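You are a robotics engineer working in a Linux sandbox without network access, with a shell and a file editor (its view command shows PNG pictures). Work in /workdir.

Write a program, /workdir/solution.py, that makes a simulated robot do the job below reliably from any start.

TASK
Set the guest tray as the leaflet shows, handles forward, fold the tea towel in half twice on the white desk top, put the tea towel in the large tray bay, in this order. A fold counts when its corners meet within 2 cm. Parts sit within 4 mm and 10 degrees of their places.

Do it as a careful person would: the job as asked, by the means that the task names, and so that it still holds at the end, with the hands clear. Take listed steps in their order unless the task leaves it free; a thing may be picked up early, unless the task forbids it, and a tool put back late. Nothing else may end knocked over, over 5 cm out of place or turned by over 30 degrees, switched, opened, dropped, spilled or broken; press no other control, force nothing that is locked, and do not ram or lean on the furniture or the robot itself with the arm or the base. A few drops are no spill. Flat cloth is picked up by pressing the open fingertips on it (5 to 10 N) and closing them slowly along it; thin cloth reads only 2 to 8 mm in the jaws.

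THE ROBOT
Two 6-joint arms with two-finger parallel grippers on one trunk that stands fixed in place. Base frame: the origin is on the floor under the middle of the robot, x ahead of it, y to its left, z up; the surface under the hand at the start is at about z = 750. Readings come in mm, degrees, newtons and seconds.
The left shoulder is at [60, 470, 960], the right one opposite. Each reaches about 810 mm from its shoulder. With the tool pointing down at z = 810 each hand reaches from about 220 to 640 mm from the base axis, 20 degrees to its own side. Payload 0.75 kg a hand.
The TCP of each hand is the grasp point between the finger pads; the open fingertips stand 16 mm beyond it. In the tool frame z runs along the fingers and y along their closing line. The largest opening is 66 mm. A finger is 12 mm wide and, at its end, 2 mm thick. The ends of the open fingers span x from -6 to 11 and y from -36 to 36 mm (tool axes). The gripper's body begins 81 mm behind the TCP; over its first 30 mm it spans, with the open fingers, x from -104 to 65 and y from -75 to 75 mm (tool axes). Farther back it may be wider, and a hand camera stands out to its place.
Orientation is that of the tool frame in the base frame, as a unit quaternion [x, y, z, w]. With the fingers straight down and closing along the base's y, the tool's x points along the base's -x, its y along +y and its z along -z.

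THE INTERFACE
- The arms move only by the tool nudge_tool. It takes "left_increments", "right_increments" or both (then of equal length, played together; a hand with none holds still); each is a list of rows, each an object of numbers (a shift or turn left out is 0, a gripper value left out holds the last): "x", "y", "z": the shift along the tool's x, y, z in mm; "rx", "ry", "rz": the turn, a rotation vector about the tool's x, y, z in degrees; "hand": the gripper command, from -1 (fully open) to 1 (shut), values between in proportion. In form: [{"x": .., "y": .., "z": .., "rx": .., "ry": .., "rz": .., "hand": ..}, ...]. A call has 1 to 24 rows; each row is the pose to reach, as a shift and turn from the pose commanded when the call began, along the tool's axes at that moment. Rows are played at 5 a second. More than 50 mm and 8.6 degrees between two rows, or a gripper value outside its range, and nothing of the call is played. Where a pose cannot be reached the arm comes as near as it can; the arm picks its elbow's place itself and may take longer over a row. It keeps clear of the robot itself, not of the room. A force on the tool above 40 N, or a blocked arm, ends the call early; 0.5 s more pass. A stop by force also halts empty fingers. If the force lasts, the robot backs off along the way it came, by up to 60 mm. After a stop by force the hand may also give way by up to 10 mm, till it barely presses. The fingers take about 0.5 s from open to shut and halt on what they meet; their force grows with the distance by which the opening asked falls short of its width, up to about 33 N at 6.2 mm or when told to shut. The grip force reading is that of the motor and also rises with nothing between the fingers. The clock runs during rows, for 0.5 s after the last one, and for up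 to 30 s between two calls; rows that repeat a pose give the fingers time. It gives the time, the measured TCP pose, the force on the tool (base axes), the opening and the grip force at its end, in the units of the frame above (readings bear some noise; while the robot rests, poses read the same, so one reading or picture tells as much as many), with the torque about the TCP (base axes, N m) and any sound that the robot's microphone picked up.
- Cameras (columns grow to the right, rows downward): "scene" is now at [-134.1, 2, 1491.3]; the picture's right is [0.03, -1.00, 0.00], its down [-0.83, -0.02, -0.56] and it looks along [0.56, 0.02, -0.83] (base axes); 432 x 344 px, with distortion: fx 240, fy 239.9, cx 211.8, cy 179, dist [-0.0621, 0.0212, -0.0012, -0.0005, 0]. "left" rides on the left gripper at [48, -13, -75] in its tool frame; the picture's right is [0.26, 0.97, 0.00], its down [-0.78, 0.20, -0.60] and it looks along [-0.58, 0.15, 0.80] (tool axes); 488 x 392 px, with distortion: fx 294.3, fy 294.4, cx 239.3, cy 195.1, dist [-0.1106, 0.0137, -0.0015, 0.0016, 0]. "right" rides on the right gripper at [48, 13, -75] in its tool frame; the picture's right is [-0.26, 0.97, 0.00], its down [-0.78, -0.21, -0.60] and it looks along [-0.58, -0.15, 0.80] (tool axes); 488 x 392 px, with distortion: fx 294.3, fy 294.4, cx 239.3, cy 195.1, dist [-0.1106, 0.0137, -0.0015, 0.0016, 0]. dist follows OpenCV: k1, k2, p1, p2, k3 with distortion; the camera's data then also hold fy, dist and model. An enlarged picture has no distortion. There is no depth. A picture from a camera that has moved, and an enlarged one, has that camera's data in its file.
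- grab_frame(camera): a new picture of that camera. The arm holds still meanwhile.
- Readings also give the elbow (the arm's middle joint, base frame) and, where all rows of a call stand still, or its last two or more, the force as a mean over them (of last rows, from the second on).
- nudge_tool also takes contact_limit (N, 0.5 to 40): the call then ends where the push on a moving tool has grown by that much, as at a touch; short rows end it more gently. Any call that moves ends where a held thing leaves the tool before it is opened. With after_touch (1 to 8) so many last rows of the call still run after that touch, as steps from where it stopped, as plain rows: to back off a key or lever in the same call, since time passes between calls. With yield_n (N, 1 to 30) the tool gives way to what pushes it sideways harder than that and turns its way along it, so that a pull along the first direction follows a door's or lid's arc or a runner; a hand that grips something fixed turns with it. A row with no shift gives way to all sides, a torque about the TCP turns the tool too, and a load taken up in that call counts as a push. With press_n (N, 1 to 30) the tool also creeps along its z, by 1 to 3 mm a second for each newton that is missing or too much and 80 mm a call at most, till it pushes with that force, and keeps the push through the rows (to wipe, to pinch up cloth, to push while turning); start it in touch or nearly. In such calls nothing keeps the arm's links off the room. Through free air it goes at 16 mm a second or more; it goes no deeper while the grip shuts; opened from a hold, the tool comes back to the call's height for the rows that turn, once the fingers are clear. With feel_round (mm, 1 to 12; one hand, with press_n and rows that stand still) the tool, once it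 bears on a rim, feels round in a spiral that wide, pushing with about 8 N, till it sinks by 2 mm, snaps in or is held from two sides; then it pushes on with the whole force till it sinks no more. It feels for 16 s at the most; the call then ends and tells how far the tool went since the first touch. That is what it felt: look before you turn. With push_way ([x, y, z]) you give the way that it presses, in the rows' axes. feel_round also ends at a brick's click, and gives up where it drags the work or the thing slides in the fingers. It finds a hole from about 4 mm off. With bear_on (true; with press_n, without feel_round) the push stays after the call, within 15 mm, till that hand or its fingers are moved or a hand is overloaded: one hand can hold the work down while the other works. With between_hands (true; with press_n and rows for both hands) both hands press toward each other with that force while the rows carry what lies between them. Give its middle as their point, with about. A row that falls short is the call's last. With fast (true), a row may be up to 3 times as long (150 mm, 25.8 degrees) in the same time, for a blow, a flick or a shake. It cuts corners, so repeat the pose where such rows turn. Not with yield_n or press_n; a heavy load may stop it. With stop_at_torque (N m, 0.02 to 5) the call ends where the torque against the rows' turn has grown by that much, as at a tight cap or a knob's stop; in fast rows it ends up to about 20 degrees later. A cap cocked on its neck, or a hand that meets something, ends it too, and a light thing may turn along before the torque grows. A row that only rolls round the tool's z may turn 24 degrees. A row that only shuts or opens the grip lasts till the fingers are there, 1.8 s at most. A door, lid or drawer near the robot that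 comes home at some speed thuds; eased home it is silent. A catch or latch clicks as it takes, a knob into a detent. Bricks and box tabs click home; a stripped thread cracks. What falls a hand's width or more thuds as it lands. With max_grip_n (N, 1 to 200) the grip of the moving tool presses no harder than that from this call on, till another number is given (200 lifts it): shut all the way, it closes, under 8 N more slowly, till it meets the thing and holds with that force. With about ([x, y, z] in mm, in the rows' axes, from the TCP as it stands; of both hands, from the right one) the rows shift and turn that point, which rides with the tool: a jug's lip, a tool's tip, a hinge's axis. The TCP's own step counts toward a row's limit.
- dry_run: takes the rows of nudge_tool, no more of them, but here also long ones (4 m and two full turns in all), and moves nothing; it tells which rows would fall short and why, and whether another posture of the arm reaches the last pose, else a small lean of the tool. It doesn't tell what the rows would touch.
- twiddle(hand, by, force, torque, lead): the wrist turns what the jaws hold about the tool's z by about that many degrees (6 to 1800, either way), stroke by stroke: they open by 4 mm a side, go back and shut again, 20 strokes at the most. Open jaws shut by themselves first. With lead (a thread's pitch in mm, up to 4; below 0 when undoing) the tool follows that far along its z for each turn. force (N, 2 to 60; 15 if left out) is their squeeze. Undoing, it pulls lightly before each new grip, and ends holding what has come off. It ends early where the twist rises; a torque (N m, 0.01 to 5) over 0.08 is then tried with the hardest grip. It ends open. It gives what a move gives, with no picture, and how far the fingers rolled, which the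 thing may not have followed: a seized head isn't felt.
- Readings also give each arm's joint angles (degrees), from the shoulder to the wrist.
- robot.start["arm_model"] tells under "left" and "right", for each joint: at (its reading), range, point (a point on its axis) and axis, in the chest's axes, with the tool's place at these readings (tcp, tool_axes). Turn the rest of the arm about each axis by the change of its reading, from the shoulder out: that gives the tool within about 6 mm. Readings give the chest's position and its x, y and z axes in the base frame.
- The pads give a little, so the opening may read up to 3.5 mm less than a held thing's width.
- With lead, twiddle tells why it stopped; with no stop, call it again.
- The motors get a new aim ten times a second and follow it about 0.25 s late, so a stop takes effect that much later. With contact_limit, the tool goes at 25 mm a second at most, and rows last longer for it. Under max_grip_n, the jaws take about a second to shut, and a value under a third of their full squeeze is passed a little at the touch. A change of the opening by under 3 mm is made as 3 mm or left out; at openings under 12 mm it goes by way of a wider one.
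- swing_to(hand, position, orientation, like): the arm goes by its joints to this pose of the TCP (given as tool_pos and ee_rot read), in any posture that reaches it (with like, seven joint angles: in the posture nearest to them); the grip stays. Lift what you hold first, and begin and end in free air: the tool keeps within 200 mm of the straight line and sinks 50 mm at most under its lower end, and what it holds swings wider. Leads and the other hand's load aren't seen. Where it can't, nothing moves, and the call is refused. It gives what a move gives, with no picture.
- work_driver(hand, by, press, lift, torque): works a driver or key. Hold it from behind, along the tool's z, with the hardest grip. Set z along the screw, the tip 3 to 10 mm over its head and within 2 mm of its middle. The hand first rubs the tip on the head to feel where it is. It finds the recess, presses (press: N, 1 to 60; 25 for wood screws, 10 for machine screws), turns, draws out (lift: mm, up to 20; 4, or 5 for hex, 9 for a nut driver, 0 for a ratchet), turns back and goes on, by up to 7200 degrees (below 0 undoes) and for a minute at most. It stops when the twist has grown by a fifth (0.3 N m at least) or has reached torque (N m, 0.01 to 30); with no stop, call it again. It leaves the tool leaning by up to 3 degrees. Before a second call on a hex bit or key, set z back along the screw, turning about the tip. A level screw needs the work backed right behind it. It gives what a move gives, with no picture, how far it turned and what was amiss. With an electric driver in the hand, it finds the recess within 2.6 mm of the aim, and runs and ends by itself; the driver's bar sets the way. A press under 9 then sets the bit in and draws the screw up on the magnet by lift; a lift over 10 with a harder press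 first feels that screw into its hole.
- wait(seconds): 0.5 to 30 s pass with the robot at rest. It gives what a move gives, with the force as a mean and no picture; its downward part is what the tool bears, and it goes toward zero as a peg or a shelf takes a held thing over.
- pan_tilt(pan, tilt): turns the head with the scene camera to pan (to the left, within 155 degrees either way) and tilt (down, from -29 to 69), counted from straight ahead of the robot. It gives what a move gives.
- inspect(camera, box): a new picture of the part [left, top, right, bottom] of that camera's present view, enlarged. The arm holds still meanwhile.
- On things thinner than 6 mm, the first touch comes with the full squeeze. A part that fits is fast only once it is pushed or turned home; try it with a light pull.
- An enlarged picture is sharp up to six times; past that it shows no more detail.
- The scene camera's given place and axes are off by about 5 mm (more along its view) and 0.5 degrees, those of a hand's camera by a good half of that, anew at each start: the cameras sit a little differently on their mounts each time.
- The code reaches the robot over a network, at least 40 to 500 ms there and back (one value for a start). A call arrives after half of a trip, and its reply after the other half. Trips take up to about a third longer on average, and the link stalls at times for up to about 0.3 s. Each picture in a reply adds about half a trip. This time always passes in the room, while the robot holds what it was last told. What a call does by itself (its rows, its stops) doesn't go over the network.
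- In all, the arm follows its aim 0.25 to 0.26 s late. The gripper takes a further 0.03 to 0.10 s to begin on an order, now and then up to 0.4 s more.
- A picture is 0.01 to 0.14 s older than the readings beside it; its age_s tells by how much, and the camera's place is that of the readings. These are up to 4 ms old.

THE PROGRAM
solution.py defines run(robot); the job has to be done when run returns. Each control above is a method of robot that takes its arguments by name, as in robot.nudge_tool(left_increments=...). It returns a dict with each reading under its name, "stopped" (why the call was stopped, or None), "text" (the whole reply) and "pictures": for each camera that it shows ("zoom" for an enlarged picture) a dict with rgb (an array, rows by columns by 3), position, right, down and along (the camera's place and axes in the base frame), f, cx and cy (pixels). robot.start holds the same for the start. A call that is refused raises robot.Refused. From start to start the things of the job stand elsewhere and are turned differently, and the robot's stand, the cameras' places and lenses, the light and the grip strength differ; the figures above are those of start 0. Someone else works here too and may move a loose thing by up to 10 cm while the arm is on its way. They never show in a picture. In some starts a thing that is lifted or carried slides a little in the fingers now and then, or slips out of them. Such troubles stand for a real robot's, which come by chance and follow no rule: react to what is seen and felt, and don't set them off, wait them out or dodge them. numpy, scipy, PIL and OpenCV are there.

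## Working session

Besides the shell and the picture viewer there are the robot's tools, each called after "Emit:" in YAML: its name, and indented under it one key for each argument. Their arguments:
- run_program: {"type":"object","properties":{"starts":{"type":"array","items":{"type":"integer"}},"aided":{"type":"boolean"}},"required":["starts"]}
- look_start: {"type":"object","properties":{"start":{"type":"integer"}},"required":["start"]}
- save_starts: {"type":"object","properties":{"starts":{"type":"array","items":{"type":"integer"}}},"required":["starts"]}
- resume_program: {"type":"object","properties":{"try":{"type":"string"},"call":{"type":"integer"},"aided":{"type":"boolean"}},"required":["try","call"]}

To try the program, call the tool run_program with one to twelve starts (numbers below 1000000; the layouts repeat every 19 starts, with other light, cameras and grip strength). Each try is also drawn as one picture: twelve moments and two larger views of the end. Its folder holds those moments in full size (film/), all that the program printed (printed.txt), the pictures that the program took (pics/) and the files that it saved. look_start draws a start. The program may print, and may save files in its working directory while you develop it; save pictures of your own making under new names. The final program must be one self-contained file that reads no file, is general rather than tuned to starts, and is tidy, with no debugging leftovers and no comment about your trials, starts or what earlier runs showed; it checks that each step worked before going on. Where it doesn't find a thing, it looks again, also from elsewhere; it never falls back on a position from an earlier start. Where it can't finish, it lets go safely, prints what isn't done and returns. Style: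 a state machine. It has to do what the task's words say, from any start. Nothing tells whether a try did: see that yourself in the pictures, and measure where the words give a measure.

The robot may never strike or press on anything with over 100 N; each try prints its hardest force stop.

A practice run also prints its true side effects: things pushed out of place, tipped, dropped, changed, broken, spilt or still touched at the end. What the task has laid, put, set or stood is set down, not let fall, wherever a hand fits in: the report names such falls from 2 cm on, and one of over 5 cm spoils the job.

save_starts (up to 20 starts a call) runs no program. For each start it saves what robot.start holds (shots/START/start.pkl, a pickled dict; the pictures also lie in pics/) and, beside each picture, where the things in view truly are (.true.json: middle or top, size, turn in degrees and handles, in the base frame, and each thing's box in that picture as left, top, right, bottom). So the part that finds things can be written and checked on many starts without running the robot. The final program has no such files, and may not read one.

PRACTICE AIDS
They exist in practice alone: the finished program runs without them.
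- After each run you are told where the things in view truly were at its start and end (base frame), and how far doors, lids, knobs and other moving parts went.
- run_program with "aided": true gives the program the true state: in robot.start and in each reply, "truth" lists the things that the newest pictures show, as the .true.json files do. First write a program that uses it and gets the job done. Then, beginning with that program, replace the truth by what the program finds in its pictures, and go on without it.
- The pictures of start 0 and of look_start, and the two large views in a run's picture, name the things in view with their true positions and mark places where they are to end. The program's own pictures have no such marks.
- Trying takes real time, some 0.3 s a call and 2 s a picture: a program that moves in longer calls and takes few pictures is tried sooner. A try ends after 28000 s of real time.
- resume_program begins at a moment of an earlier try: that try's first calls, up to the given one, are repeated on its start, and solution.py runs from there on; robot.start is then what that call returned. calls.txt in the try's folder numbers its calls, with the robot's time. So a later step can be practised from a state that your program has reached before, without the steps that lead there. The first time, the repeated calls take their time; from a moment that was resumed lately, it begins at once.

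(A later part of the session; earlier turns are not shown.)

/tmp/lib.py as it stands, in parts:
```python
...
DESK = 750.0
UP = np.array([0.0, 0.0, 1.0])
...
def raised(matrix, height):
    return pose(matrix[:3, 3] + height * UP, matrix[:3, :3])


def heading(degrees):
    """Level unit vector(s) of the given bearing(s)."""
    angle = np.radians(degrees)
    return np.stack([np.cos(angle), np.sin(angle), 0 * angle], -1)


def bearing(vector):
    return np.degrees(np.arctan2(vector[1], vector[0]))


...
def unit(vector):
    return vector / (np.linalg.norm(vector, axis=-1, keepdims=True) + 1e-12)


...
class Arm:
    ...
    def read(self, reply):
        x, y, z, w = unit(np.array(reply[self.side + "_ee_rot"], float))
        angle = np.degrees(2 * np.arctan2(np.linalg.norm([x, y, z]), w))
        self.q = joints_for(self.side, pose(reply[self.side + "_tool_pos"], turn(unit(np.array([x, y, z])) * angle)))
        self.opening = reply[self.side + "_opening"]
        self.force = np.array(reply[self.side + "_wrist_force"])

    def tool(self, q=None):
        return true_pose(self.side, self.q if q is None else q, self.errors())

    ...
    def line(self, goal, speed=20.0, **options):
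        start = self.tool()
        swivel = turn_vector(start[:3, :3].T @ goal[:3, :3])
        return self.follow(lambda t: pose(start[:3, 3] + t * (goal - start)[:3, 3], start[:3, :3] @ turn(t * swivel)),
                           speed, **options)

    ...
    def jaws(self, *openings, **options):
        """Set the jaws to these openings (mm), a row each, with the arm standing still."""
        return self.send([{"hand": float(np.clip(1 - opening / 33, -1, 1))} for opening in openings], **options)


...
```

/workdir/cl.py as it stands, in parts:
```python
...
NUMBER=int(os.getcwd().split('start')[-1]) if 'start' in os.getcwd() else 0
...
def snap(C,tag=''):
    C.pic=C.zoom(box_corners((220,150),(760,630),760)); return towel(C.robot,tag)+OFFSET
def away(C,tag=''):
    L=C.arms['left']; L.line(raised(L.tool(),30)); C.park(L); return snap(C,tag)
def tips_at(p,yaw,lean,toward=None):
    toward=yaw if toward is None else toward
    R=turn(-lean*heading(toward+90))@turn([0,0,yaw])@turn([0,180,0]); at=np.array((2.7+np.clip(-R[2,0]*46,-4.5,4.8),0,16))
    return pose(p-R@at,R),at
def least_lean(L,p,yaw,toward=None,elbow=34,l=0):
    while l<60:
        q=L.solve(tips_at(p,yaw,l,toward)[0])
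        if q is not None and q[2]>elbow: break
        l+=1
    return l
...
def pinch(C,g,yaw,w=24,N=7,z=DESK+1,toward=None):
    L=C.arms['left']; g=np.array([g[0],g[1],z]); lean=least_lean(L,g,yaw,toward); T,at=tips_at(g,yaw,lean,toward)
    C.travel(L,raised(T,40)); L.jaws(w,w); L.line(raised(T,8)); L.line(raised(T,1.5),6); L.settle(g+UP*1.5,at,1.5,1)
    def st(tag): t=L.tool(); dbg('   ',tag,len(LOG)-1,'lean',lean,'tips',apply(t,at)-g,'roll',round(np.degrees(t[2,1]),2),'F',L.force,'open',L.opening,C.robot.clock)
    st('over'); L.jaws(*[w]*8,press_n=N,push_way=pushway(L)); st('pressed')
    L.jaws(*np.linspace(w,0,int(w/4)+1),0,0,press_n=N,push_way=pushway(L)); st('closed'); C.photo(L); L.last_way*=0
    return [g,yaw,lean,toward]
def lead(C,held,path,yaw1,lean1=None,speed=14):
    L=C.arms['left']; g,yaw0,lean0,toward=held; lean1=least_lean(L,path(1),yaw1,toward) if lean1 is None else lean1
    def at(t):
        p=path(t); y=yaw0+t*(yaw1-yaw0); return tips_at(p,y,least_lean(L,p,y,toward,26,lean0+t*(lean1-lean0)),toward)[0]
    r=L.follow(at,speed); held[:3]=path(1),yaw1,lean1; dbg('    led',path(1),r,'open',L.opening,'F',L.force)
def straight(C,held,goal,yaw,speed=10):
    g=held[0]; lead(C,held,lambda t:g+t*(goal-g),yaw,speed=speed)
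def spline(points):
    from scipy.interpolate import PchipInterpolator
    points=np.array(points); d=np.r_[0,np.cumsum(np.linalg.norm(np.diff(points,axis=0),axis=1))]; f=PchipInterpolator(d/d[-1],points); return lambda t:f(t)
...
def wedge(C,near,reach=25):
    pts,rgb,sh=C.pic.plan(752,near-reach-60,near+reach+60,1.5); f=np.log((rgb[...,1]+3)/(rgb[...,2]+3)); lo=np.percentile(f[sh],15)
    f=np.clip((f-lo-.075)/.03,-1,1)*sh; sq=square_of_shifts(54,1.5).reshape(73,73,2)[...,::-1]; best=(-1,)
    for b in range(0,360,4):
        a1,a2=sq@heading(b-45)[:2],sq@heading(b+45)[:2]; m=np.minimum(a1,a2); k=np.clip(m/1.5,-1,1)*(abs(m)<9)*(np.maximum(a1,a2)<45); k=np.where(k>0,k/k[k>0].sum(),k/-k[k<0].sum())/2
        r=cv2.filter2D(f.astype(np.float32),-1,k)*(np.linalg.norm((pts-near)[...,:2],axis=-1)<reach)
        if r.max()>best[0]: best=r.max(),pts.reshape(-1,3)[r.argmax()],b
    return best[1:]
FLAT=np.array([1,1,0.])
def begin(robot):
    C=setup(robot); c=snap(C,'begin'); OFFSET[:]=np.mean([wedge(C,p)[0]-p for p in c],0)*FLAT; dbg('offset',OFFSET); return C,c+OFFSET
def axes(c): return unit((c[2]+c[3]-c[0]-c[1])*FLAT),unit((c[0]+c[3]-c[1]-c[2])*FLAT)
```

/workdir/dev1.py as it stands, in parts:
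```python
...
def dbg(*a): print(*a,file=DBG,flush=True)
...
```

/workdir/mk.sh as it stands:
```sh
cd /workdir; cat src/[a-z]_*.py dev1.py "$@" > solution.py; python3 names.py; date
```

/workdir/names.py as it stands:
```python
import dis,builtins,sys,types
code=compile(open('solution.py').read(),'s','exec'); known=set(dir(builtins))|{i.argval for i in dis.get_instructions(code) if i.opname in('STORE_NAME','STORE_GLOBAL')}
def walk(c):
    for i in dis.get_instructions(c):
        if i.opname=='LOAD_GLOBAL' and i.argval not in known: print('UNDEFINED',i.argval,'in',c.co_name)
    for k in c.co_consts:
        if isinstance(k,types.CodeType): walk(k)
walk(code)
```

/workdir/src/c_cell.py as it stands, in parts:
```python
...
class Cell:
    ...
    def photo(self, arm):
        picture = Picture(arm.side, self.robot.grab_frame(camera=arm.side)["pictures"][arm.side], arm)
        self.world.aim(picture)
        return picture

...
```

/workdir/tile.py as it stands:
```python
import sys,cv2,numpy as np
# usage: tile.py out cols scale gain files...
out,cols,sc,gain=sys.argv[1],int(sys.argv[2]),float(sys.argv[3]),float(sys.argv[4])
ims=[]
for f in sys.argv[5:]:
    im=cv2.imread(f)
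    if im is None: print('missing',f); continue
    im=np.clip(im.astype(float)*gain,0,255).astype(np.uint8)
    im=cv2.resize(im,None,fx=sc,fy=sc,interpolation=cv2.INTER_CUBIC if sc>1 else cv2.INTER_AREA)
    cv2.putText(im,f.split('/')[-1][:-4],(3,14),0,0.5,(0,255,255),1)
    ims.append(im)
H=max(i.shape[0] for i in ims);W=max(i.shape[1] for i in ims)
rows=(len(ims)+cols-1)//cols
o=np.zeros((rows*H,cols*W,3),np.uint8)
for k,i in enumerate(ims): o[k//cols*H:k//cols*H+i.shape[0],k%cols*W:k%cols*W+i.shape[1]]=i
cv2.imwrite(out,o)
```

Emit:
run_program:
  starts: [20,39,58,77,96,115,134,153,172,191]
  aided: true

```text
start 20: the program ran to its end; ended at 73 s after 43 calls; force stops 0; side effects: none; picture: runs/012_start20/film.png
truly, at the start (base frame, mm): guest tray middle [415.0, 36.0, 760.0], turned -87.0 degrees; red cup holder middle [460.0, -414.0, 770.0], turned 89.0 degrees; small white cup middle [322.0, -282.0, 786.0], turned -82.0 degrees; yellow cup holder middle [599.0, -399.0, 770.0], turned -87.0 degrees; small white cup middle [362.0, -413.0, 780.0], turned -138.0 degrees; green cup holder middle [540.0, -195.0, 776.0], turned -180.0 degrees; small white cup middle [484.0, -293.0, 786.0], turned 28.0 degrees; blue cup holder middle [376.0, -195.0, 776.0], turned -180.0 degrees; small white cup middle [460.0, -173.0, 786.0], turned 16.0 degrees; tea towel middle [515.0, 358.0, 751.0], its own corners [[315.0, 513.0, 752.0], [301.0, 219.0, 751.0], [718.0, 202.0, 754.0], [727.0, 500.0, 752.0]], 99% lying open; white desk top top [507.0, 35.0, 750.0], turned -90.0 degrees; large tray bay top [361.0, 33.0, 755.0], turned -87.0 degrees; cup board middle [414.0, -250.0, 753.0], turned -90.0 degrees; tray leaflet middle [702.0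, -59.0, 883.0], turned -88.0 degrees
truly, at the end (base frame, mm): guest tray middle [415.0, 36.0, 760.0], turned -87.0 degrees; red cup holder middle [460.0, -414.0, 770.0], turned 89.0 degrees; small white cup middle [322.0, -282.0, 786.0], turned -82.0 degrees; yellow cup holder middle [599.0, -399.0, 770.0], turned -87.0 degrees; small white cup middle [362.0, -413.0, 780.0], turned -138.0 degrees; green cup holder middle [540.0, -195.0, 776.0], turned -180.0 degrees; small white cup middle [484.0, -293.0, 786.0], turned 28.0 degrees; blue cup holder middle [376.0, -195.0, 776.0], turned -180.0 degrees; small white cup middle [460.0, -173.0, 786.0], turned 16.0 degrees; tea towel middle [515.0, 417.0, 755.0], its own corners [[313.0, 505.0, 752.0], [415.0, 329.0, 751.0], [567.0, 313.0, 754.0], [729.0, 488.0, 752.0]], 51% lying open; white desk top top [507.0, 35.0, 750.0], turned -90.0 degrees; large tray bay top [361.0, 33.0, 755.0], turned -87.0 degrees; cup board middle [414.0, -250.0, 753.0], turned -90.0 degrees; tray leaflet middle [702.0, -59.0, 883.0], turned -88.0 degrees
real 143 cpu 4

start 39: the program ran to its end; ended at 85 s after 43 calls; force stops 0; side effects: none; picture: runs/012_start39/film.png
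truly, at the start (base frame, mm): guest tray middle [415.0, 36.0, 760.0], turned -87.0 degrees; red cup holder middle [460.0, -414.0, 770.0], turned 89.0 degrees; small white cup middle [322.0, -282.0, 786.0], turned -82.0 degrees; yellow cup holder middle [599.0, -400.0, 770.0], turned -87.0 degrees; small white cup middle [362.0, -413.0, 780.0], turned -138.0 degrees; green cup holder middle [540.0, -195.0, 776.0], turned 180.0 degrees; small white cup middle [484.0, -293.0, 786.0], turned 28.0 degrees; blue cup holder middle [376.0, -195.0, 776.0], turned 180.0 degrees; small white cup middle [460.0, -173.0, 786.0], turned 16.0 degrees; tea towel middle [515.0, 358.0, 751.0], its own corners [[315.0, 513.0, 752.0], [301.0, 219.0, 751.0], [718.0, 202.0, 754.0], [727.0, 500.0, 752.0]], 99% lying open; white desk top top [507.0, 34.0, 750.0], turned -90.0 degrees; large tray bay top [361.0, 33.0, 755.0], turned -87.0 degrees; cup board middle [414.0, -250.0, 753.0], turned -90.0 degrees; tray leaflet middle [702.0, -59.0, 883.0], turned -88.0 degrees
truly, at the end (base frame, mm): guest tray middle [415.0, 36.0, 760.0], turned -87.0 degrees; red cup holder middle [460.0, -414.0, 770.0], turned 89.0 degrees; small white cup middle [322.0, -282.0, 786.0], turned -82.0 degrees; yellow cup holder middle [599.0, -400.0, 770.0], turned -87.0 degrees; small white cup middle [362.0, -413.0, 780.0], turned -138.0 degrees; green cup holder middle [540.0, -195.0, 776.0], turned 180.0 degrees; small white cup middle [484.0, -293.0, 786.0], turned 28.0 degrees; blue cup holder middle [376.0, -195.0, 776.0], turned 180.0 degrees; small white cup middle [460.0, -173.0, 786.0], turned 16.0 degrees; tea towel middle [516.0, 418.0, 754.0], its own corners [[315.0, 513.0, 752.0],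 [437.0, 317.0, 751.0], [558.0, 306.0, 754.0], [731.0, 493.0, 752.0]], 55% lying open; white desk top top [507.0, 34.0, 750.0], turned -90.0 degrees; large tray bay top [361.0, 33.0, 755.0], turned -87.0 degrees; cup board middle [414.0, -250.0, 753.0], turned -90.0 degrees; tray leaflet middle [702.0, -59.0, 883.0], turned -88.0 degrees
real 164 cpu 4

start 58: the program ran to its end; ended at 70 s after 43 calls; force stops 0; side effects: none; picture: runs/012_start58/film.png
truly, at the start (base frame, mm): guest tray middle [415.0, 36.0, 760.0], turned -87.0 degrees; red cup holder middle [460.0, -414.0, 770.0], turned 89.0 degrees; small white cup middle [322.0, -282.0, 786.0], turned -82.0 degrees; yellow cup holder middle [599.0, -399.0, 770.0], turned -87.0 degrees; small white cup middle [362.0, -413.0, 780.0], turned -138.0 degrees; green cup holder middle [540.0, -195.0, 776.0], turned -180.0 degrees; small white cup middle [484.0, -293.0, 786.0], turned 28.0 degrees; blue cup holder middle [376.0, -195.0, 776.0], turned -180.0 degrees; small white cup middle [460.0, -173.0, 786.0], turned 16.0 degrees; tea towel middle [515.0, 358.0, 751.0], its own corners [[315.0, 513.0, 752.0], [301.0, 219.0, 751.0], [718.0, 202.0, 754.0], [727.0, 500.0, 752.0]], 99% lying open; white desk top top [507.0, 35.0, 750.0], turned -90.0 degrees; large tray bay top [361.0, 33.0, 755.0], turned -87.0 degrees; cup board middle [414.0, -250.0, 753.0], turned -90.0 degrees
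truly, at the end (base frame, mm): guest tray middle [415.0, 36.0, 760.0], turned -87.0 degrees; red cup holder middle [460.0, -414.0, 770.0], turned 89.0 degrees; small white cup middle [322.0, -282.0, 786.0], turned -82.0 degrees; yellow cup holder middle [599.0, -399.0, 770.0], turned -87.0 degrees; small white cup middle [362.0, -413.0, 780.0], turned -138.0 degrees; green cup holder middle [540.0, -195.0, 776.0], turned -180.0 degrees; small white cup middle [484.0, -293.0, 786.0], turned 28.0 degrees; blue cup holder middle [376.0, -195.0, 776.0], turned -180.0 degrees; small white cup middle [460.0, -173.0, 786.0], turned 16.0 degrees; tea towel middle [515.0, 415.0, 754.0], its own corners [[314.0, 509.0, 752.0], [453.0, 309.0, 751.0], [549.0, 317.0, 754.0], [729.0, 487.0, 752.0]], 54% lying open; white desk top top [507.0, 35.0, 750.0], turned -90.0 degrees; large tray bay top [361.0, 33.0, 755.0], turned -87.0 degrees; cup board middle [414.0, -250.0, 753.0], turned -90.0 degrees
real 148 cpu 4

start 77: the program ran to its end; ended at 88 s after 43 calls; force stops 0; side effects: none; picture: runs/012_start77/film.png
truly, at the start (base frame, mm): guest tray middle [415.0, 36.0, 760.0], turned -87.0 degrees; red cup holder middle [460.0, -414.0, 770.0], turned 89.0 degrees; small white cup middle [322.0, -282.0, 786.0], turned -82.0 degrees; yellow cup holder middle [599.0, -400.0, 770.0], turned -87.0 degrees; small white cup middle [362.0, -413.0, 780.0], turned -138.0 degrees; green cup holder middle [540.0, -195.0, 776.0], turned 180.0 degrees; small white cup middle [484.0, -293.0, 786.0], turned 28.0 degrees; blue cup holder middle [376.0, -195.0, 776.0], turned 180.0 degrees; small white cup middle [460.0, -173.0, 786.0], turned 16.0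 degrees; tea towel middle [515.0, 358.0, 751.0], its own corners [[315.0, 513.0, 752.0], [301.0, 219.0, 751.0], [718.0, 202.0, 754.0], [727.0, 500.0, 752.0]], 99% lying open; white desk top top [507.0, 34.0, 750.0], turned -90.0 degrees; large tray bay top [361.0, 33.0, 755.0], turned -87.0 degrees; cup board middle [414.0, -250.0, 753.0], turned -90.0 degrees; tray leaflet middle [702.0, -59.0, 883.0], turned -88.0 degrees
truly, at the end (base frame, mm): guest tray middle [415.0, 36.0, 760.0], turned -87.0 degrees; red cup holder middle [460.0, -414.0, 770.0], turned 89.0 degrees; small white cup middle [322.0, -282.0, 786.0], turned -82.0 degrees; yellow cup holder middle [599.0, -400.0, 770.0], turned -87.0 degrees; small white cup middle [362.0, -413.0, 780.0], turned -138.0 degrees; green cup holder middle [540.0, -195.0, 776.0], turned 180.0 degrees; small white cup middle [484.0, -293.0, 786.0], turned 28.0 degrees; blue cup holder middle [376.0, -195.0, 776.0], turned 180.0 degrees; small white cup middle [460.0, -173.0, 786.0], turned 16.0 degrees; tea towel middle [517.0, 417.0, 755.0], its own corners [[313.0, 505.0, 752.0], [481.0, 310.0, 751.0], [537.0, 322.0, 754.0], [728.0, 486.0, 752.0]], 52% lying open; white desk top top [507.0, 34.0, 750.0], turned -90.0 degrees; large tray bay top [361.0, 33.0, 755.0], turned -87.0 degrees; cup board middle [414.0, -250.0, 753.0], turned -90.0 degrees; tray leaflet middle [702.0, -59.0, 883.0], turned -88.0 degrees
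real 173 cpu 4

start 96: the program ran to its end; ended at 77 s after 44 calls; force stops 0; side effects: none; picture: runs/012_start96/film.png
truly, at the start (base frame, mm): guest tray middle [415.0, 36.0, 760.0], turned -87.0 degrees; red cup holder middle [460.0, -414.0, 770.0], turned 89.0 degrees; small white cup middle [322.0, -282.0, 786.0], turned -82.0 degrees; yellow cup holder middle [599.0, -400.0, 770.0], turned -87.0 degrees; small white cup middle [362.0, -413.0, 780.0], turned -138.0 degrees; green cup holder middle [540.0, -195.0, 776.0], turned 180.0 degrees; small white cup middle [484.0, -293.0, 786.0], turned 28.0 degrees; blue cup holder middle [376.0, -195.0, 776.0], turned 180.0 degrees; small white cup middle [460.0, -173.0, 786.0], turned 16.0 degrees; tea towel middle [515.0, 358.0, 751.0], its own corners [[315.0, 513.0, 752.0], [301.0, 219.0, 751.0], [718.0, 202.0, 754.0], [727.0, 500.0, 752.0]], 99% lying open; white desk top top [507.0, 34.0, 750.0], turned -90.0 degrees; large tray bay top [361.0, 33.0, 755.0], turned -87.0 degrees; cup board middle [414.0, -250.0, 753.0], turned -90.0 degrees
truly, at the end (base frame, mm): guest tray middle [415.0, 36.0, 760.0], turned -87.0 degrees; red cup holder middle [460.0, -414.0, 770.0], turned 89.0 degrees; small white cup middle [322.0, -282.0, 786.0], turned -82.0 degrees; yellow cup holder middle [599.0, -400.0, 770.0], turned -87.0 degrees; small white cup middle [362.0, -413.0, 780.0], turned -138.0 degrees; green cup holder middle [540.0, -195.0, 776.0], turned 180.0 degrees; small white cup middle [484.0, -293.0, 786.0], turned 28.0 degrees; blue cup holder middle [376.0, -195.0, 776.0], turned 180.0 degrees; small white cup middle [460.0, -173.0, 786.0], turned 16.0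 degrees; tea towel middle [516.0, 416.0, 755.0], its own corners [[312.0, 508.0, 752.0], [442.0, 303.0, 751.0], [581.0, 307.0, 755.0], [727.0, 487.0, 752.0]], 53% lying open; white desk top top [507.0, 34.0, 750.0], turned -90.0 degrees; large tray bay top [361.0, 33.0, 755.0], turned -87.0 degrees; cup board middle [414.0, -250.0, 753.0], turned -90.0 degrees
real 158 cpu 4

start 115: the program ran to its end; ended at 77 s after 43 calls; force stops 0; side effects: none; picture: runs/012_start115/film.png
truly, at the start (base frame, mm): guest tray middle [415.0, 36.0, 760.0], turned -87.0 degrees; red cup holder middle [460.0, -414.0, 770.0], turned 89.0 degrees; small white cup middle [322.0, -282.0, 786.0], turned -82.0 degrees; yellow cup holder middle [599.0, -400.0, 770.0], turned -87.0 degrees; small white cup middle [362.0, -413.0, 780.0], turned -138.0 degrees; green cup holder middle [540.0, -195.0, 776.0], turned 180.0 degrees; small white cup middle [484.0, -293.0, 786.0], turned 28.0 degrees; blue cup holder middle [376.0, -195.0, 776.0], turned 180.0 degrees; small white cup middle [460.0, -173.0, 786.0], turned 16.0 degrees; tea towel middle [515.0, 358.0, 751.0], its own corners [[315.0, 513.0, 752.0], [301.0, 219.0, 751.0], [718.0, 202.0, 754.0], [727.0, 500.0, 752.0]], 99% lying open; white desk top top [507.0, 34.0, 750.0], turned -90.0 degrees; large tray bay top [361.0, 33.0, 755.0], turned -87.0 degrees; cup board middle [414.0, -250.0, 753.0], turned -90.0 degrees; tray leaflet middle [702.0, -59.0, 883.0], turned -88.0 degrees
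truly, at the end (base frame, mm): guest tray middle [415.0, 36.0, 760.0], turned -87.0 degrees; red cup holder middle [460.0, -414.0, 770.0], turned 89.0 degrees; small white cup middle [322.0, -282.0, 786.0], turned -82.0 degrees; yellow cup holder middle [599.0, -400.0, 770.0], turned -87.0 degrees; small white cup middle [362.0, -413.0, 780.0], turned -138.0 degrees; green cup holder middle [540.0, -195.0, 776.0], turned 180.0 degrees; small white cup middle [484.0, -293.0, 786.0], turned 28.0 degrees; blue cup holder middle [376.0, -195.0, 776.0], turned 180.0 degrees; small white cup middle [460.0, -173.0, 786.0], turned 16.0 degrees; tea towel middle [518.0, 408.0, 755.0], its own corners [[312.0, 497.0, 752.0], [473.0, 296.0, 751.0], [554.0, 302.0, 754.0], [728.0, 481.0, 752.0]], 54% lying open; white desk top top [507.0, 34.0, 750.0], turned -90.0 degrees; large tray bay top [361.0, 33.0, 755.0], turned -87.0 degrees; cup board middle [414.0, -250.0, 753.0], turned -90.0 degrees; tray leaflet middle [702.0, -59.0, 883.0], turned -88.0 degrees
real 165 cpu 4

start 134: the program ran to its end; ended at 83 s after 43 calls; force stops 0; side effects: none; picture: runs/012_start134/film.png
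truly, at the start (base frame, mm): guest tray middle [415.0, 36.0, 760.0], turned -87.0 degrees; red cup holder middle [460.0, -414.0, 770.0], turned 89.0 degrees; small white cup middle [322.0, -282.0, 786.0], turned -82.0 degrees; yellow cup holder middle [599.0, -399.0, 770.0], turned -87.0 degrees; small white cup middle [362.0, -413.0, 780.0], turned -138.0 degrees; green cup holder middle [540.0, -195.0, 776.0], turned -180.0 degrees; small white cup middle [484.0, -293.0, 786.0], turned 28.0 degrees; blue cup holder middle [376.0, -195.0, 776.0], turned -180.0 degrees; small white cup middle [460.0, -173.0, 786.0], turned 16.0 degrees; tea towel middle [515.0, 358.0, 751.0], its own corners [[315.0, 513.0, 752.0], [301.0, 219.0, 751.0], [718.0, 202.0, 754.0], [727.0, 500.0, 752.0]], 99% lying open; white desk top top [507.0, 35.0, 750.0], turned -90.0 degrees; large tray bay top [361.0, 33.0, 755.0], turned -87.0 degrees; cup board middle [414.0, -250.0, 753.0], turned -90.0 degrees; tray leaflet middle [702.0, -59.0, 883.0], turned -88.0 degrees
truly, at the end (base frame, mm): guest tray middle [415.0, 36.0, 760.0], turned -87.0 degrees; red cup holder middle [460.0, -414.0, 770.0], turned 89.0 degrees; small white cup middle [322.0, -282.0, 786.0], turned -82.0 degrees; yellow cup holder middle [599.0, -399.0, 770.0], turned -87.0 degrees; small white cup middle [362.0, -413.0, 780.0], turned -138.0 degrees; green cup holder middle [540.0, -195.0, 776.0], turned -180.0 degrees; small white cup middle [484.0, -293.0, 786.0], turned 28.0 degrees; blue cup holder middle [376.0, -195.0, 776.0], turned -180.0 degrees; small white cup middle [460.0, -173.0, 786.0], turned 16.0 degrees; tea towel middle [619.0, 357.0, 754.0], its own corners [[594.0, 354.0, 754.0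], [579.0, 350.0, 753.0], [721.0, 201.0, 754.0], [739.0, 495.0, 752.0]], 50% lying open; white desk top top [507.0, 35.0, 750.0], turned -90.0 degrees; large tray bay top [361.0, 33.0, 755.0], turned -87.0 degrees; cup board middle [414.0, -250.0, 753.0], turned -90.0 degrees; tray leaflet middle [702.0, -59.0, 883.0], turned -88.0 degrees
real 166 cpu 4

start 153: the program ran to its end; ended at 75 s after 43 calls; force stops 0; side effects: none; picture: runs/012_start153/film.png
truly, at the start (base frame, mm): guest tray middle [415.0, 36.0, 760.0], turned -87.0 degrees; red cup holder middle [460.0, -414.0, 770.0], turned 89.0 degrees; small white cup middle [322.0, -282.0, 786.0], turned -82.0 degrees; yellow cup holder middle [599.0, -399.0, 770.0], turned -87.0 degrees; small white cup middle [362.0, -413.0, 780.0], turned -138.0 degrees; green cup holder middle [540.0, -195.0, 776.0], turned -180.0 degrees; small white cup middle [484.0, -293.0, 786.0], turned 28.0 degrees; blue cup holder middle [376.0, -195.0, 776.0], turned -180.0 degrees; small white cup middle [460.0, -173.0, 786.0], turned 16.0 degrees; tea towel middle [515.0, 358.0, 751.0], its own corners [[315.0, 513.0, 752.0], [301.0, 219.0, 751.0], [718.0, 202.0, 754.0], [727.0, 500.0, 752.0]], 99% lying open; white desk top top [507.0, 35.0, 750.0], turned -90.0 degrees; large tray bay top [361.0, 33.0, 755.0], turned -87.0 degrees; cup board middle [414.0, -250.0, 753.0], turned -90.0 degrees; tray leaflet middle [702.0, -59.0, 883.0], turned -88.0 degrees
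truly, at the end (base frame, mm): guest tray middle [415.0, 36.0, 760.0], turned -87.0 degrees; red cup holder middle [460.0, -414.0, 770.0], turned 89.0 degrees; small white cup middle [322.0, -282.0, 786.0], turned -82.0 degrees; yellow cup holder middle [599.0, -399.0, 770.0], turned -87.0 degrees; small white cup middle [362.0, -413.0, 780.0], turned -138.0 degrees; green cup holder middle [540.0, -195.0, 776.0], turned -180.0 degrees; small white cup middle [484.0, -293.0, 786.0], turned 28.0 degrees; blue cup holder middle [376.0, -195.0, 776.0], turned -180.0 degrees; small white cup middle [460.0, -173.0, 786.0], turned 16.0 degrees; tea towel middle [621.0, 359.0, 753.0], its own corners [[607.0, 376.0, 753.0], [574.0, 379.0, 753.0], [724.0, 204.0, 754.0], [732.0, 499.0, 752.0]], 49% lying open; white desk top top [507.0, 35.0, 750.0], turned -90.0 degrees; large tray bay top [361.0, 33.0, 755.0], turned -87.0 degrees; cup board middle [414.0, -250.0, 753.0], turned -90.0 degrees; tray leaflet middle [702.0, -59.0, 883.0], turned -88.0 degrees
real 148 cpu 4

start 172: the program ran to its end; ended at 75 s after 43 calls; force stops 0; side effects: none; picture: runs/012_start172/film.png
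truly, at the start (base frame, mm): guest tray middle [415.0, 36.0, 760.0], turned -87.0 degrees; red cup holder middle [460.0, -414.0, 770.0], turned 89.0 degrees; small white cup middle [322.0, -282.0, 786.0], turned -82.0 degrees; yellow cup holder middle [599.0, -400.0, 770.0], turned -87.0 degrees; small white cup middle [362.0, -413.0, 780.0], turned -138.0 degrees; green cup holder middle [540.0, -195.0, 776.0], turned 180.0 degrees; small white cup middle [484.0, -293.0, 786.0], turned 28.0 degrees; blue cup holder middle [376.0, -195.0, 776.0], turned 180.0 degrees; small white cup middle [460.0, -173.0, 786.0], turned 16.0 degrees; tea towel middle [515.0, 358.0, 751.0], its own corners [[315.0, 513.0, 752.0], [301.0, 219.0, 751.0], [718.0, 202.0, 754.0], [727.0, 500.0, 752.0]], 99% lying open; white desk top top [507.0, 34.0, 750.0], turned -90.0 degrees; large tray bay top [361.0, 33.0, 755.0], turned -87.0 degrees; cup board middle [414.0, -250.0, 753.0], turned -90.0 degrees; tray leaflet middle [702.0, -59.0, 883.0], turned -88.0 degrees
truly, at the end (base frame, mm): guest tray middle [415.0, 36.0, 760.0], turned -87.0 degrees; red cup holder middle [460.0, -414.0, 770.0], turned 89.0 degrees; small white cup middle [322.0, -282.0, 786.0], turned -82.0 degrees; yellow cup holder middle [599.0, -400.0, 770.0], turned -87.0 degrees; small white cup middle [362.0, -413.0, 780.0], turned -138.0 degrees; green cup holder middle [540.0, -195.0, 776.0], turned 180.0 degrees; small white cup middle [484.0, -293.0, 786.0], turned 28.0 degrees; blue cup holder middle [376.0, -195.0, 776.0], turned 180.0 degrees; small white cup middle [460.0, -173.0, 786.0], turned 16.0 degrees; tea towel middle [618.0, 358.0, 753.0], its own corners [[599.0, 383.0, 758.0],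 [599.0, 383.0, 753.0], [717.0, 204.0, 754.0], [726.0, 498.0, 752.0]], 48% lying open; white desk top top [507.0, 34.0, 750.0], turned -90.0 degrees; large tray bay top [361.0, 33.0, 755.0], turned -87.0 degrees; cup board middle [414.0, -250.0, 753.0], turned -90.0 degrees
real 158 cpu 4

start 191: the program ran to its end; ended at 86 s after 43 calls; force stops 0; side effects: none; picture: runs/012_start191/film.png
truly, at the start (base frame, mm): guest tray middle [415.0, 36.0, 760.0], turned -87.0 degrees; red cup holder middle [460.0, -414.0, 770.0], turned 89.0 degrees; small white cup middle [322.0, -282.0, 786.0], turned -82.0 degrees; yellow cup holder middle [599.0, -400.0, 770.0], turned -87.0 degrees; small white cup middle [362.0, -413.0, 780.0], turned -138.0 degrees; green cup holder middle [540.0, -195.0, 776.0], turned 180.0 degrees; small white cup middle [484.0, -293.0, 786.0], turned 28.0 degrees; blue cup holder middle [376.0, -195.0, 776.0], turned 180.0 degrees; small white cup middle [460.0, -173.0, 786.0], turned 16.0 degrees; tea towel middle [515.0, 358.0, 751.0], its own corners [[315.0, 513.0, 752.0], [301.0, 219.0, 751.0], [718.0, 202.0, 754.0], [727.0, 500.0, 752.0]], 99% lying open; white desk top top [507.0, 34.0, 750.0], turned -90.0 degrees; large tray bay top [361.0, 33.0, 755.0], turned -87.0 degrees; cup board middle [414.0, -250.0, 753.0], turned -90.0 degrees
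truly, at the end (base frame, mm): guest tray middle [415.0, 36.0, 760.0], turned -87.0 degrees; red cup holder middle [460.0, -414.0, 770.0], turned 89.0 degrees; small white cup middle [322.0, -282.0, 786.0], turned -82.0 degrees; yellow cup holder middle [599.0, -400.0, 770.0], turned -87.0 degrees; small white cup middle [362.0, -413.0, 780.0], turned -138.0 degrees; green cup holder middle [540.0, -195.0, 776.0], turned 180.0 degrees; small white cup middle [484.0, -293.0, 786.0], turned 28.0 degrees; blue cup holder middle [376.0, -195.0, 776.0], turned 180.0 degrees; small white cup middle [460.0, -173.0, 786.0], turned 16.0 degrees; tea towel middle [614.0, 358.0, 754.0], its own corners [[595.0, 351.0, 753.0], [596.0, 400.0, 756.0], [703.0, 203.0, 754.0], [716.0, 497.0, 752.0]], 45% lying open; white desk top top [507.0, 34.0, 750.0], turned -90.0 degrees; large tray bay top [361.0, 33.0, 755.0], turned -87.0 degrees; cup board middle [414.0, -250.0, 753.0], turned -90.0 degrees
real 167 cpu 4
```

```bash
cd /workdir && z(){ ls runs/012_start$1/pics/*zoom.png | tail -$2 | head -1; }; python3 tile.py v/t1.png 4 0.9 1.4 $(z 20 5) $(z 20 4) $(z 20 3) $(z 20 1) $(z 58 5) $(z 58 4) $(z 58 3) $(z 58 1) $(z 153 5) $(z 153 4) $(z 153 3) $(z 153 1)
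```

```text
(no output)
```

View /workdir/v/t1.png

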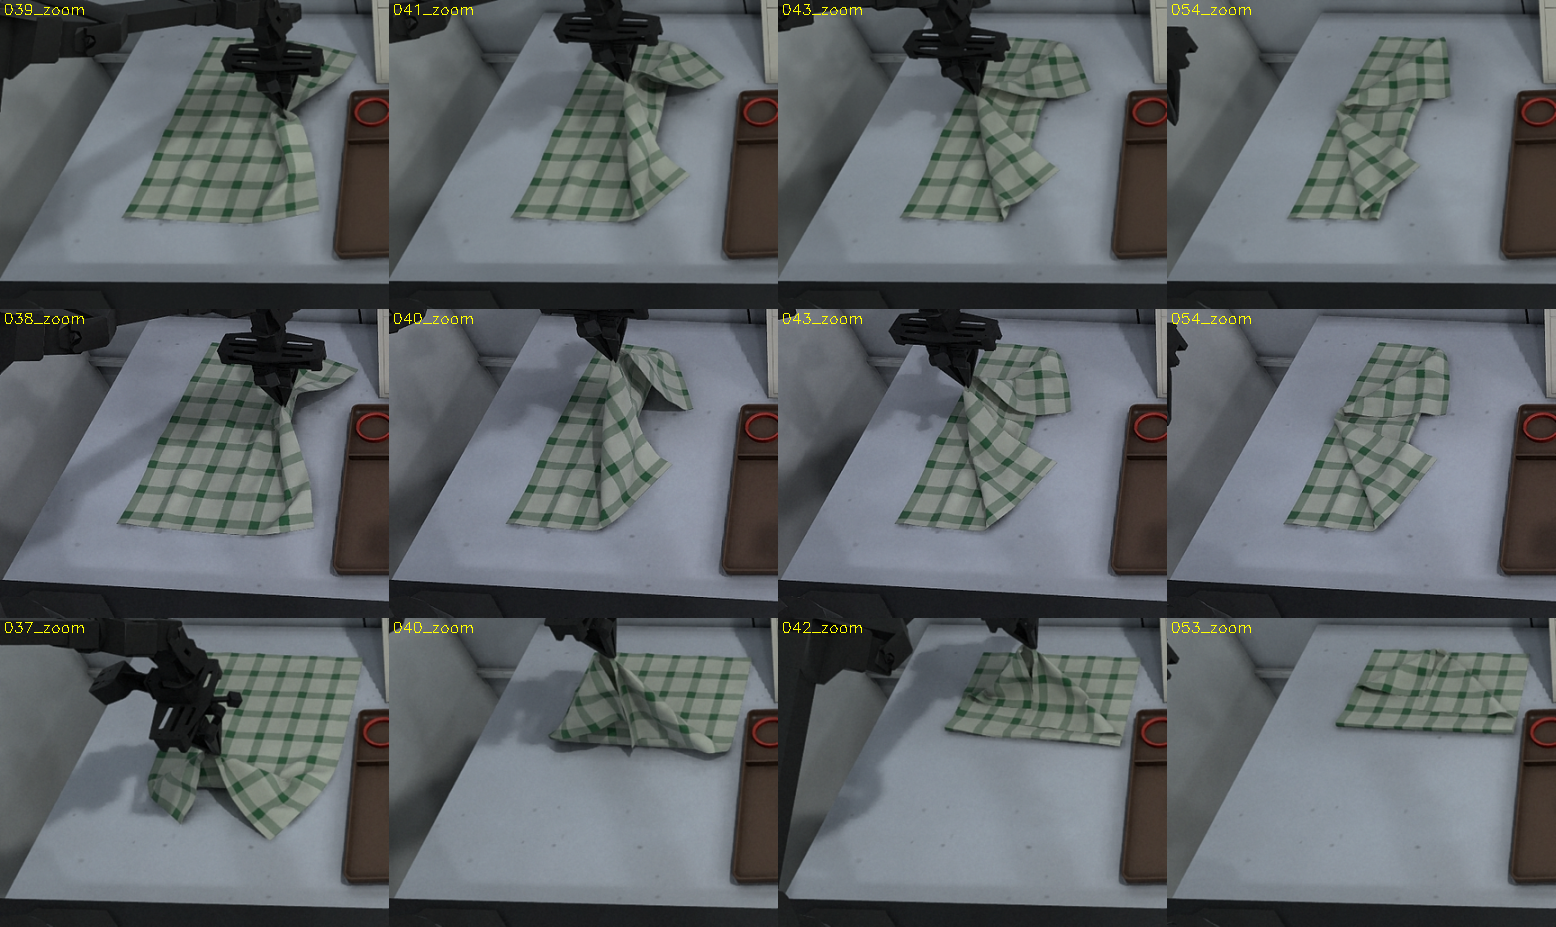

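```bash
cd /workdir && python3 - <<'E'
s=open('cl.py').read()
s=s.replace("""    def at(t):
        p=path(t); y=yaw0+t*(yaw1-yaw0); return tips_at(p,y,least_lean(L,p,y,toward,26,lean0+t*(lean1-lean0)),toward)[0]
""","""    def at(t):
        p=path(t); y=yaw0+t*(yaw1-yaw0); return tips_at(p,y,least_lean(L,p,y,toward,26,lean0+t*(lean1-lean0)),toward)[0]
""")
s+='''
def arch(g,t,H): return spline([g+(t-g)*s+UP*H*h for s,h in ((0,0),(.25,.57),(.5,1),(.75,.6),(1,0))])
def part(path,a,b): return lambda x:path(a+(b-a)*x)
def hand_yaw(closing,like): return like+(closing-90-like+90)%180-90
def let_go(C,held,out,rel,w=24):
    L=C.arms['left']; C.photo(L)
    if rel==0: L.jaws(w/2,w,w); L.line(raised(L.tool(),30),8)
    if rel==1: L.jaws(w/2,w/2); straight(C,held,held[0]+25*out+8*UP,held[1],6); L.line(raised(L.tool(),25),8)
    C.photo(L)
def fold1(C,c,H,FH,rel,hl=22,short=10):
    L=C.arms['left']; u,v=axes(c); held=pinch(C,(c[1]+c[2])/2+8*v,bearing(u),24,toward=bearing(u)); c=snap(C)
    t=(c[0]+c[3])/2*FLAT-10*v+UP*(DESK+6); lead(C,held,arch(held[0],t,H),held[1]); let_go(C,held,v,0); c=away(C,'MID')
    for i,j in ((2,3),(1,0)):
        p,b=wedge(C,c[i]); dbg('   wedge',p,b); far=1 if i==2 else -1
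        held=pinch(C,p+(hl-12)*heading(b),hand_yaw(b,-30*far),24,toward=0); c=snap(C); u=unit((c[3]-c[0])*FLAT); out=heading(bearing(u)+90-40*far)
        t=c[j]*FLAT-short*out+UP*(DESK+6); path=arch(held[0],t,FH); yaw=hand_yaw(bearing(out),held[1])
        lead(C,held,part(path,0,.5),(held[1]+yaw)/2); snap(C); lead(C,held,part(path,.5,1),yaw); snap(C); let_go(C,held,out,rel); c=away(C,'FLAP')
    return c
'''
open('cl.py','w').write(s)
E
cat > e9.py <<'E'
def main(robot):
    k=(NUMBER-1)//19-1; C,c=begin(robot); L=C.arms['left']
    H,FH,rel,w,H2,side=[(100,80,0,30,150,72),(100,100,1,44,150,72),(100,120,0,60,150,72),(120,80,1,30,200,72),(120,100,0,44,200,72),(120,120,1,60,200,72),(140,100,0,44,180,30),(140,100,1,44,110,72)][k]
    dbg('VARIANT',H,FH,rel,w,H2,side); c=fold1(C,c,H,FH,rel)
    N,F=(c[0]+c[1])/2*FLAT,(c[2]+c[3])/2*FLAT; u=unit(F-N); v=np.cross(UP,u); yaw=bearing(u)
    held=pinch(C,N+(w/2-3)*u-side*v,yaw-90,w,z=DESK+3,toward=yaw); snap(C)
    straight(C,held,held[0]+10*UP,held[1]); straight(C,held,held[0]+(260-held[0][0])*u,held[1]); c=snap(C)
    t=(c[2]+c[3])/2*FLAT-side*v-w/3*u+UP*(DESK+9); path=arch(held[0],t,H2)
    for s in (.25,.5,.75,1): lead(C,held,part(path,s-.25,s),held[1]); snap(C)
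    let_go(C,held,u,0,w); c=away(C,'SECOND'); dbg('spread',c[:,:2]-c[:,:2].mean(0))
E
sh mk.sh cl.py e9.py; python3 mock.py 20 77 115 134 153 | grep -v real
```

```text
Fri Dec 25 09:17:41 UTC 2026
20 ok 57 129
77 ok 59 134
115 ok 59 137
134 ok 57 132
153 ok 59 134
```

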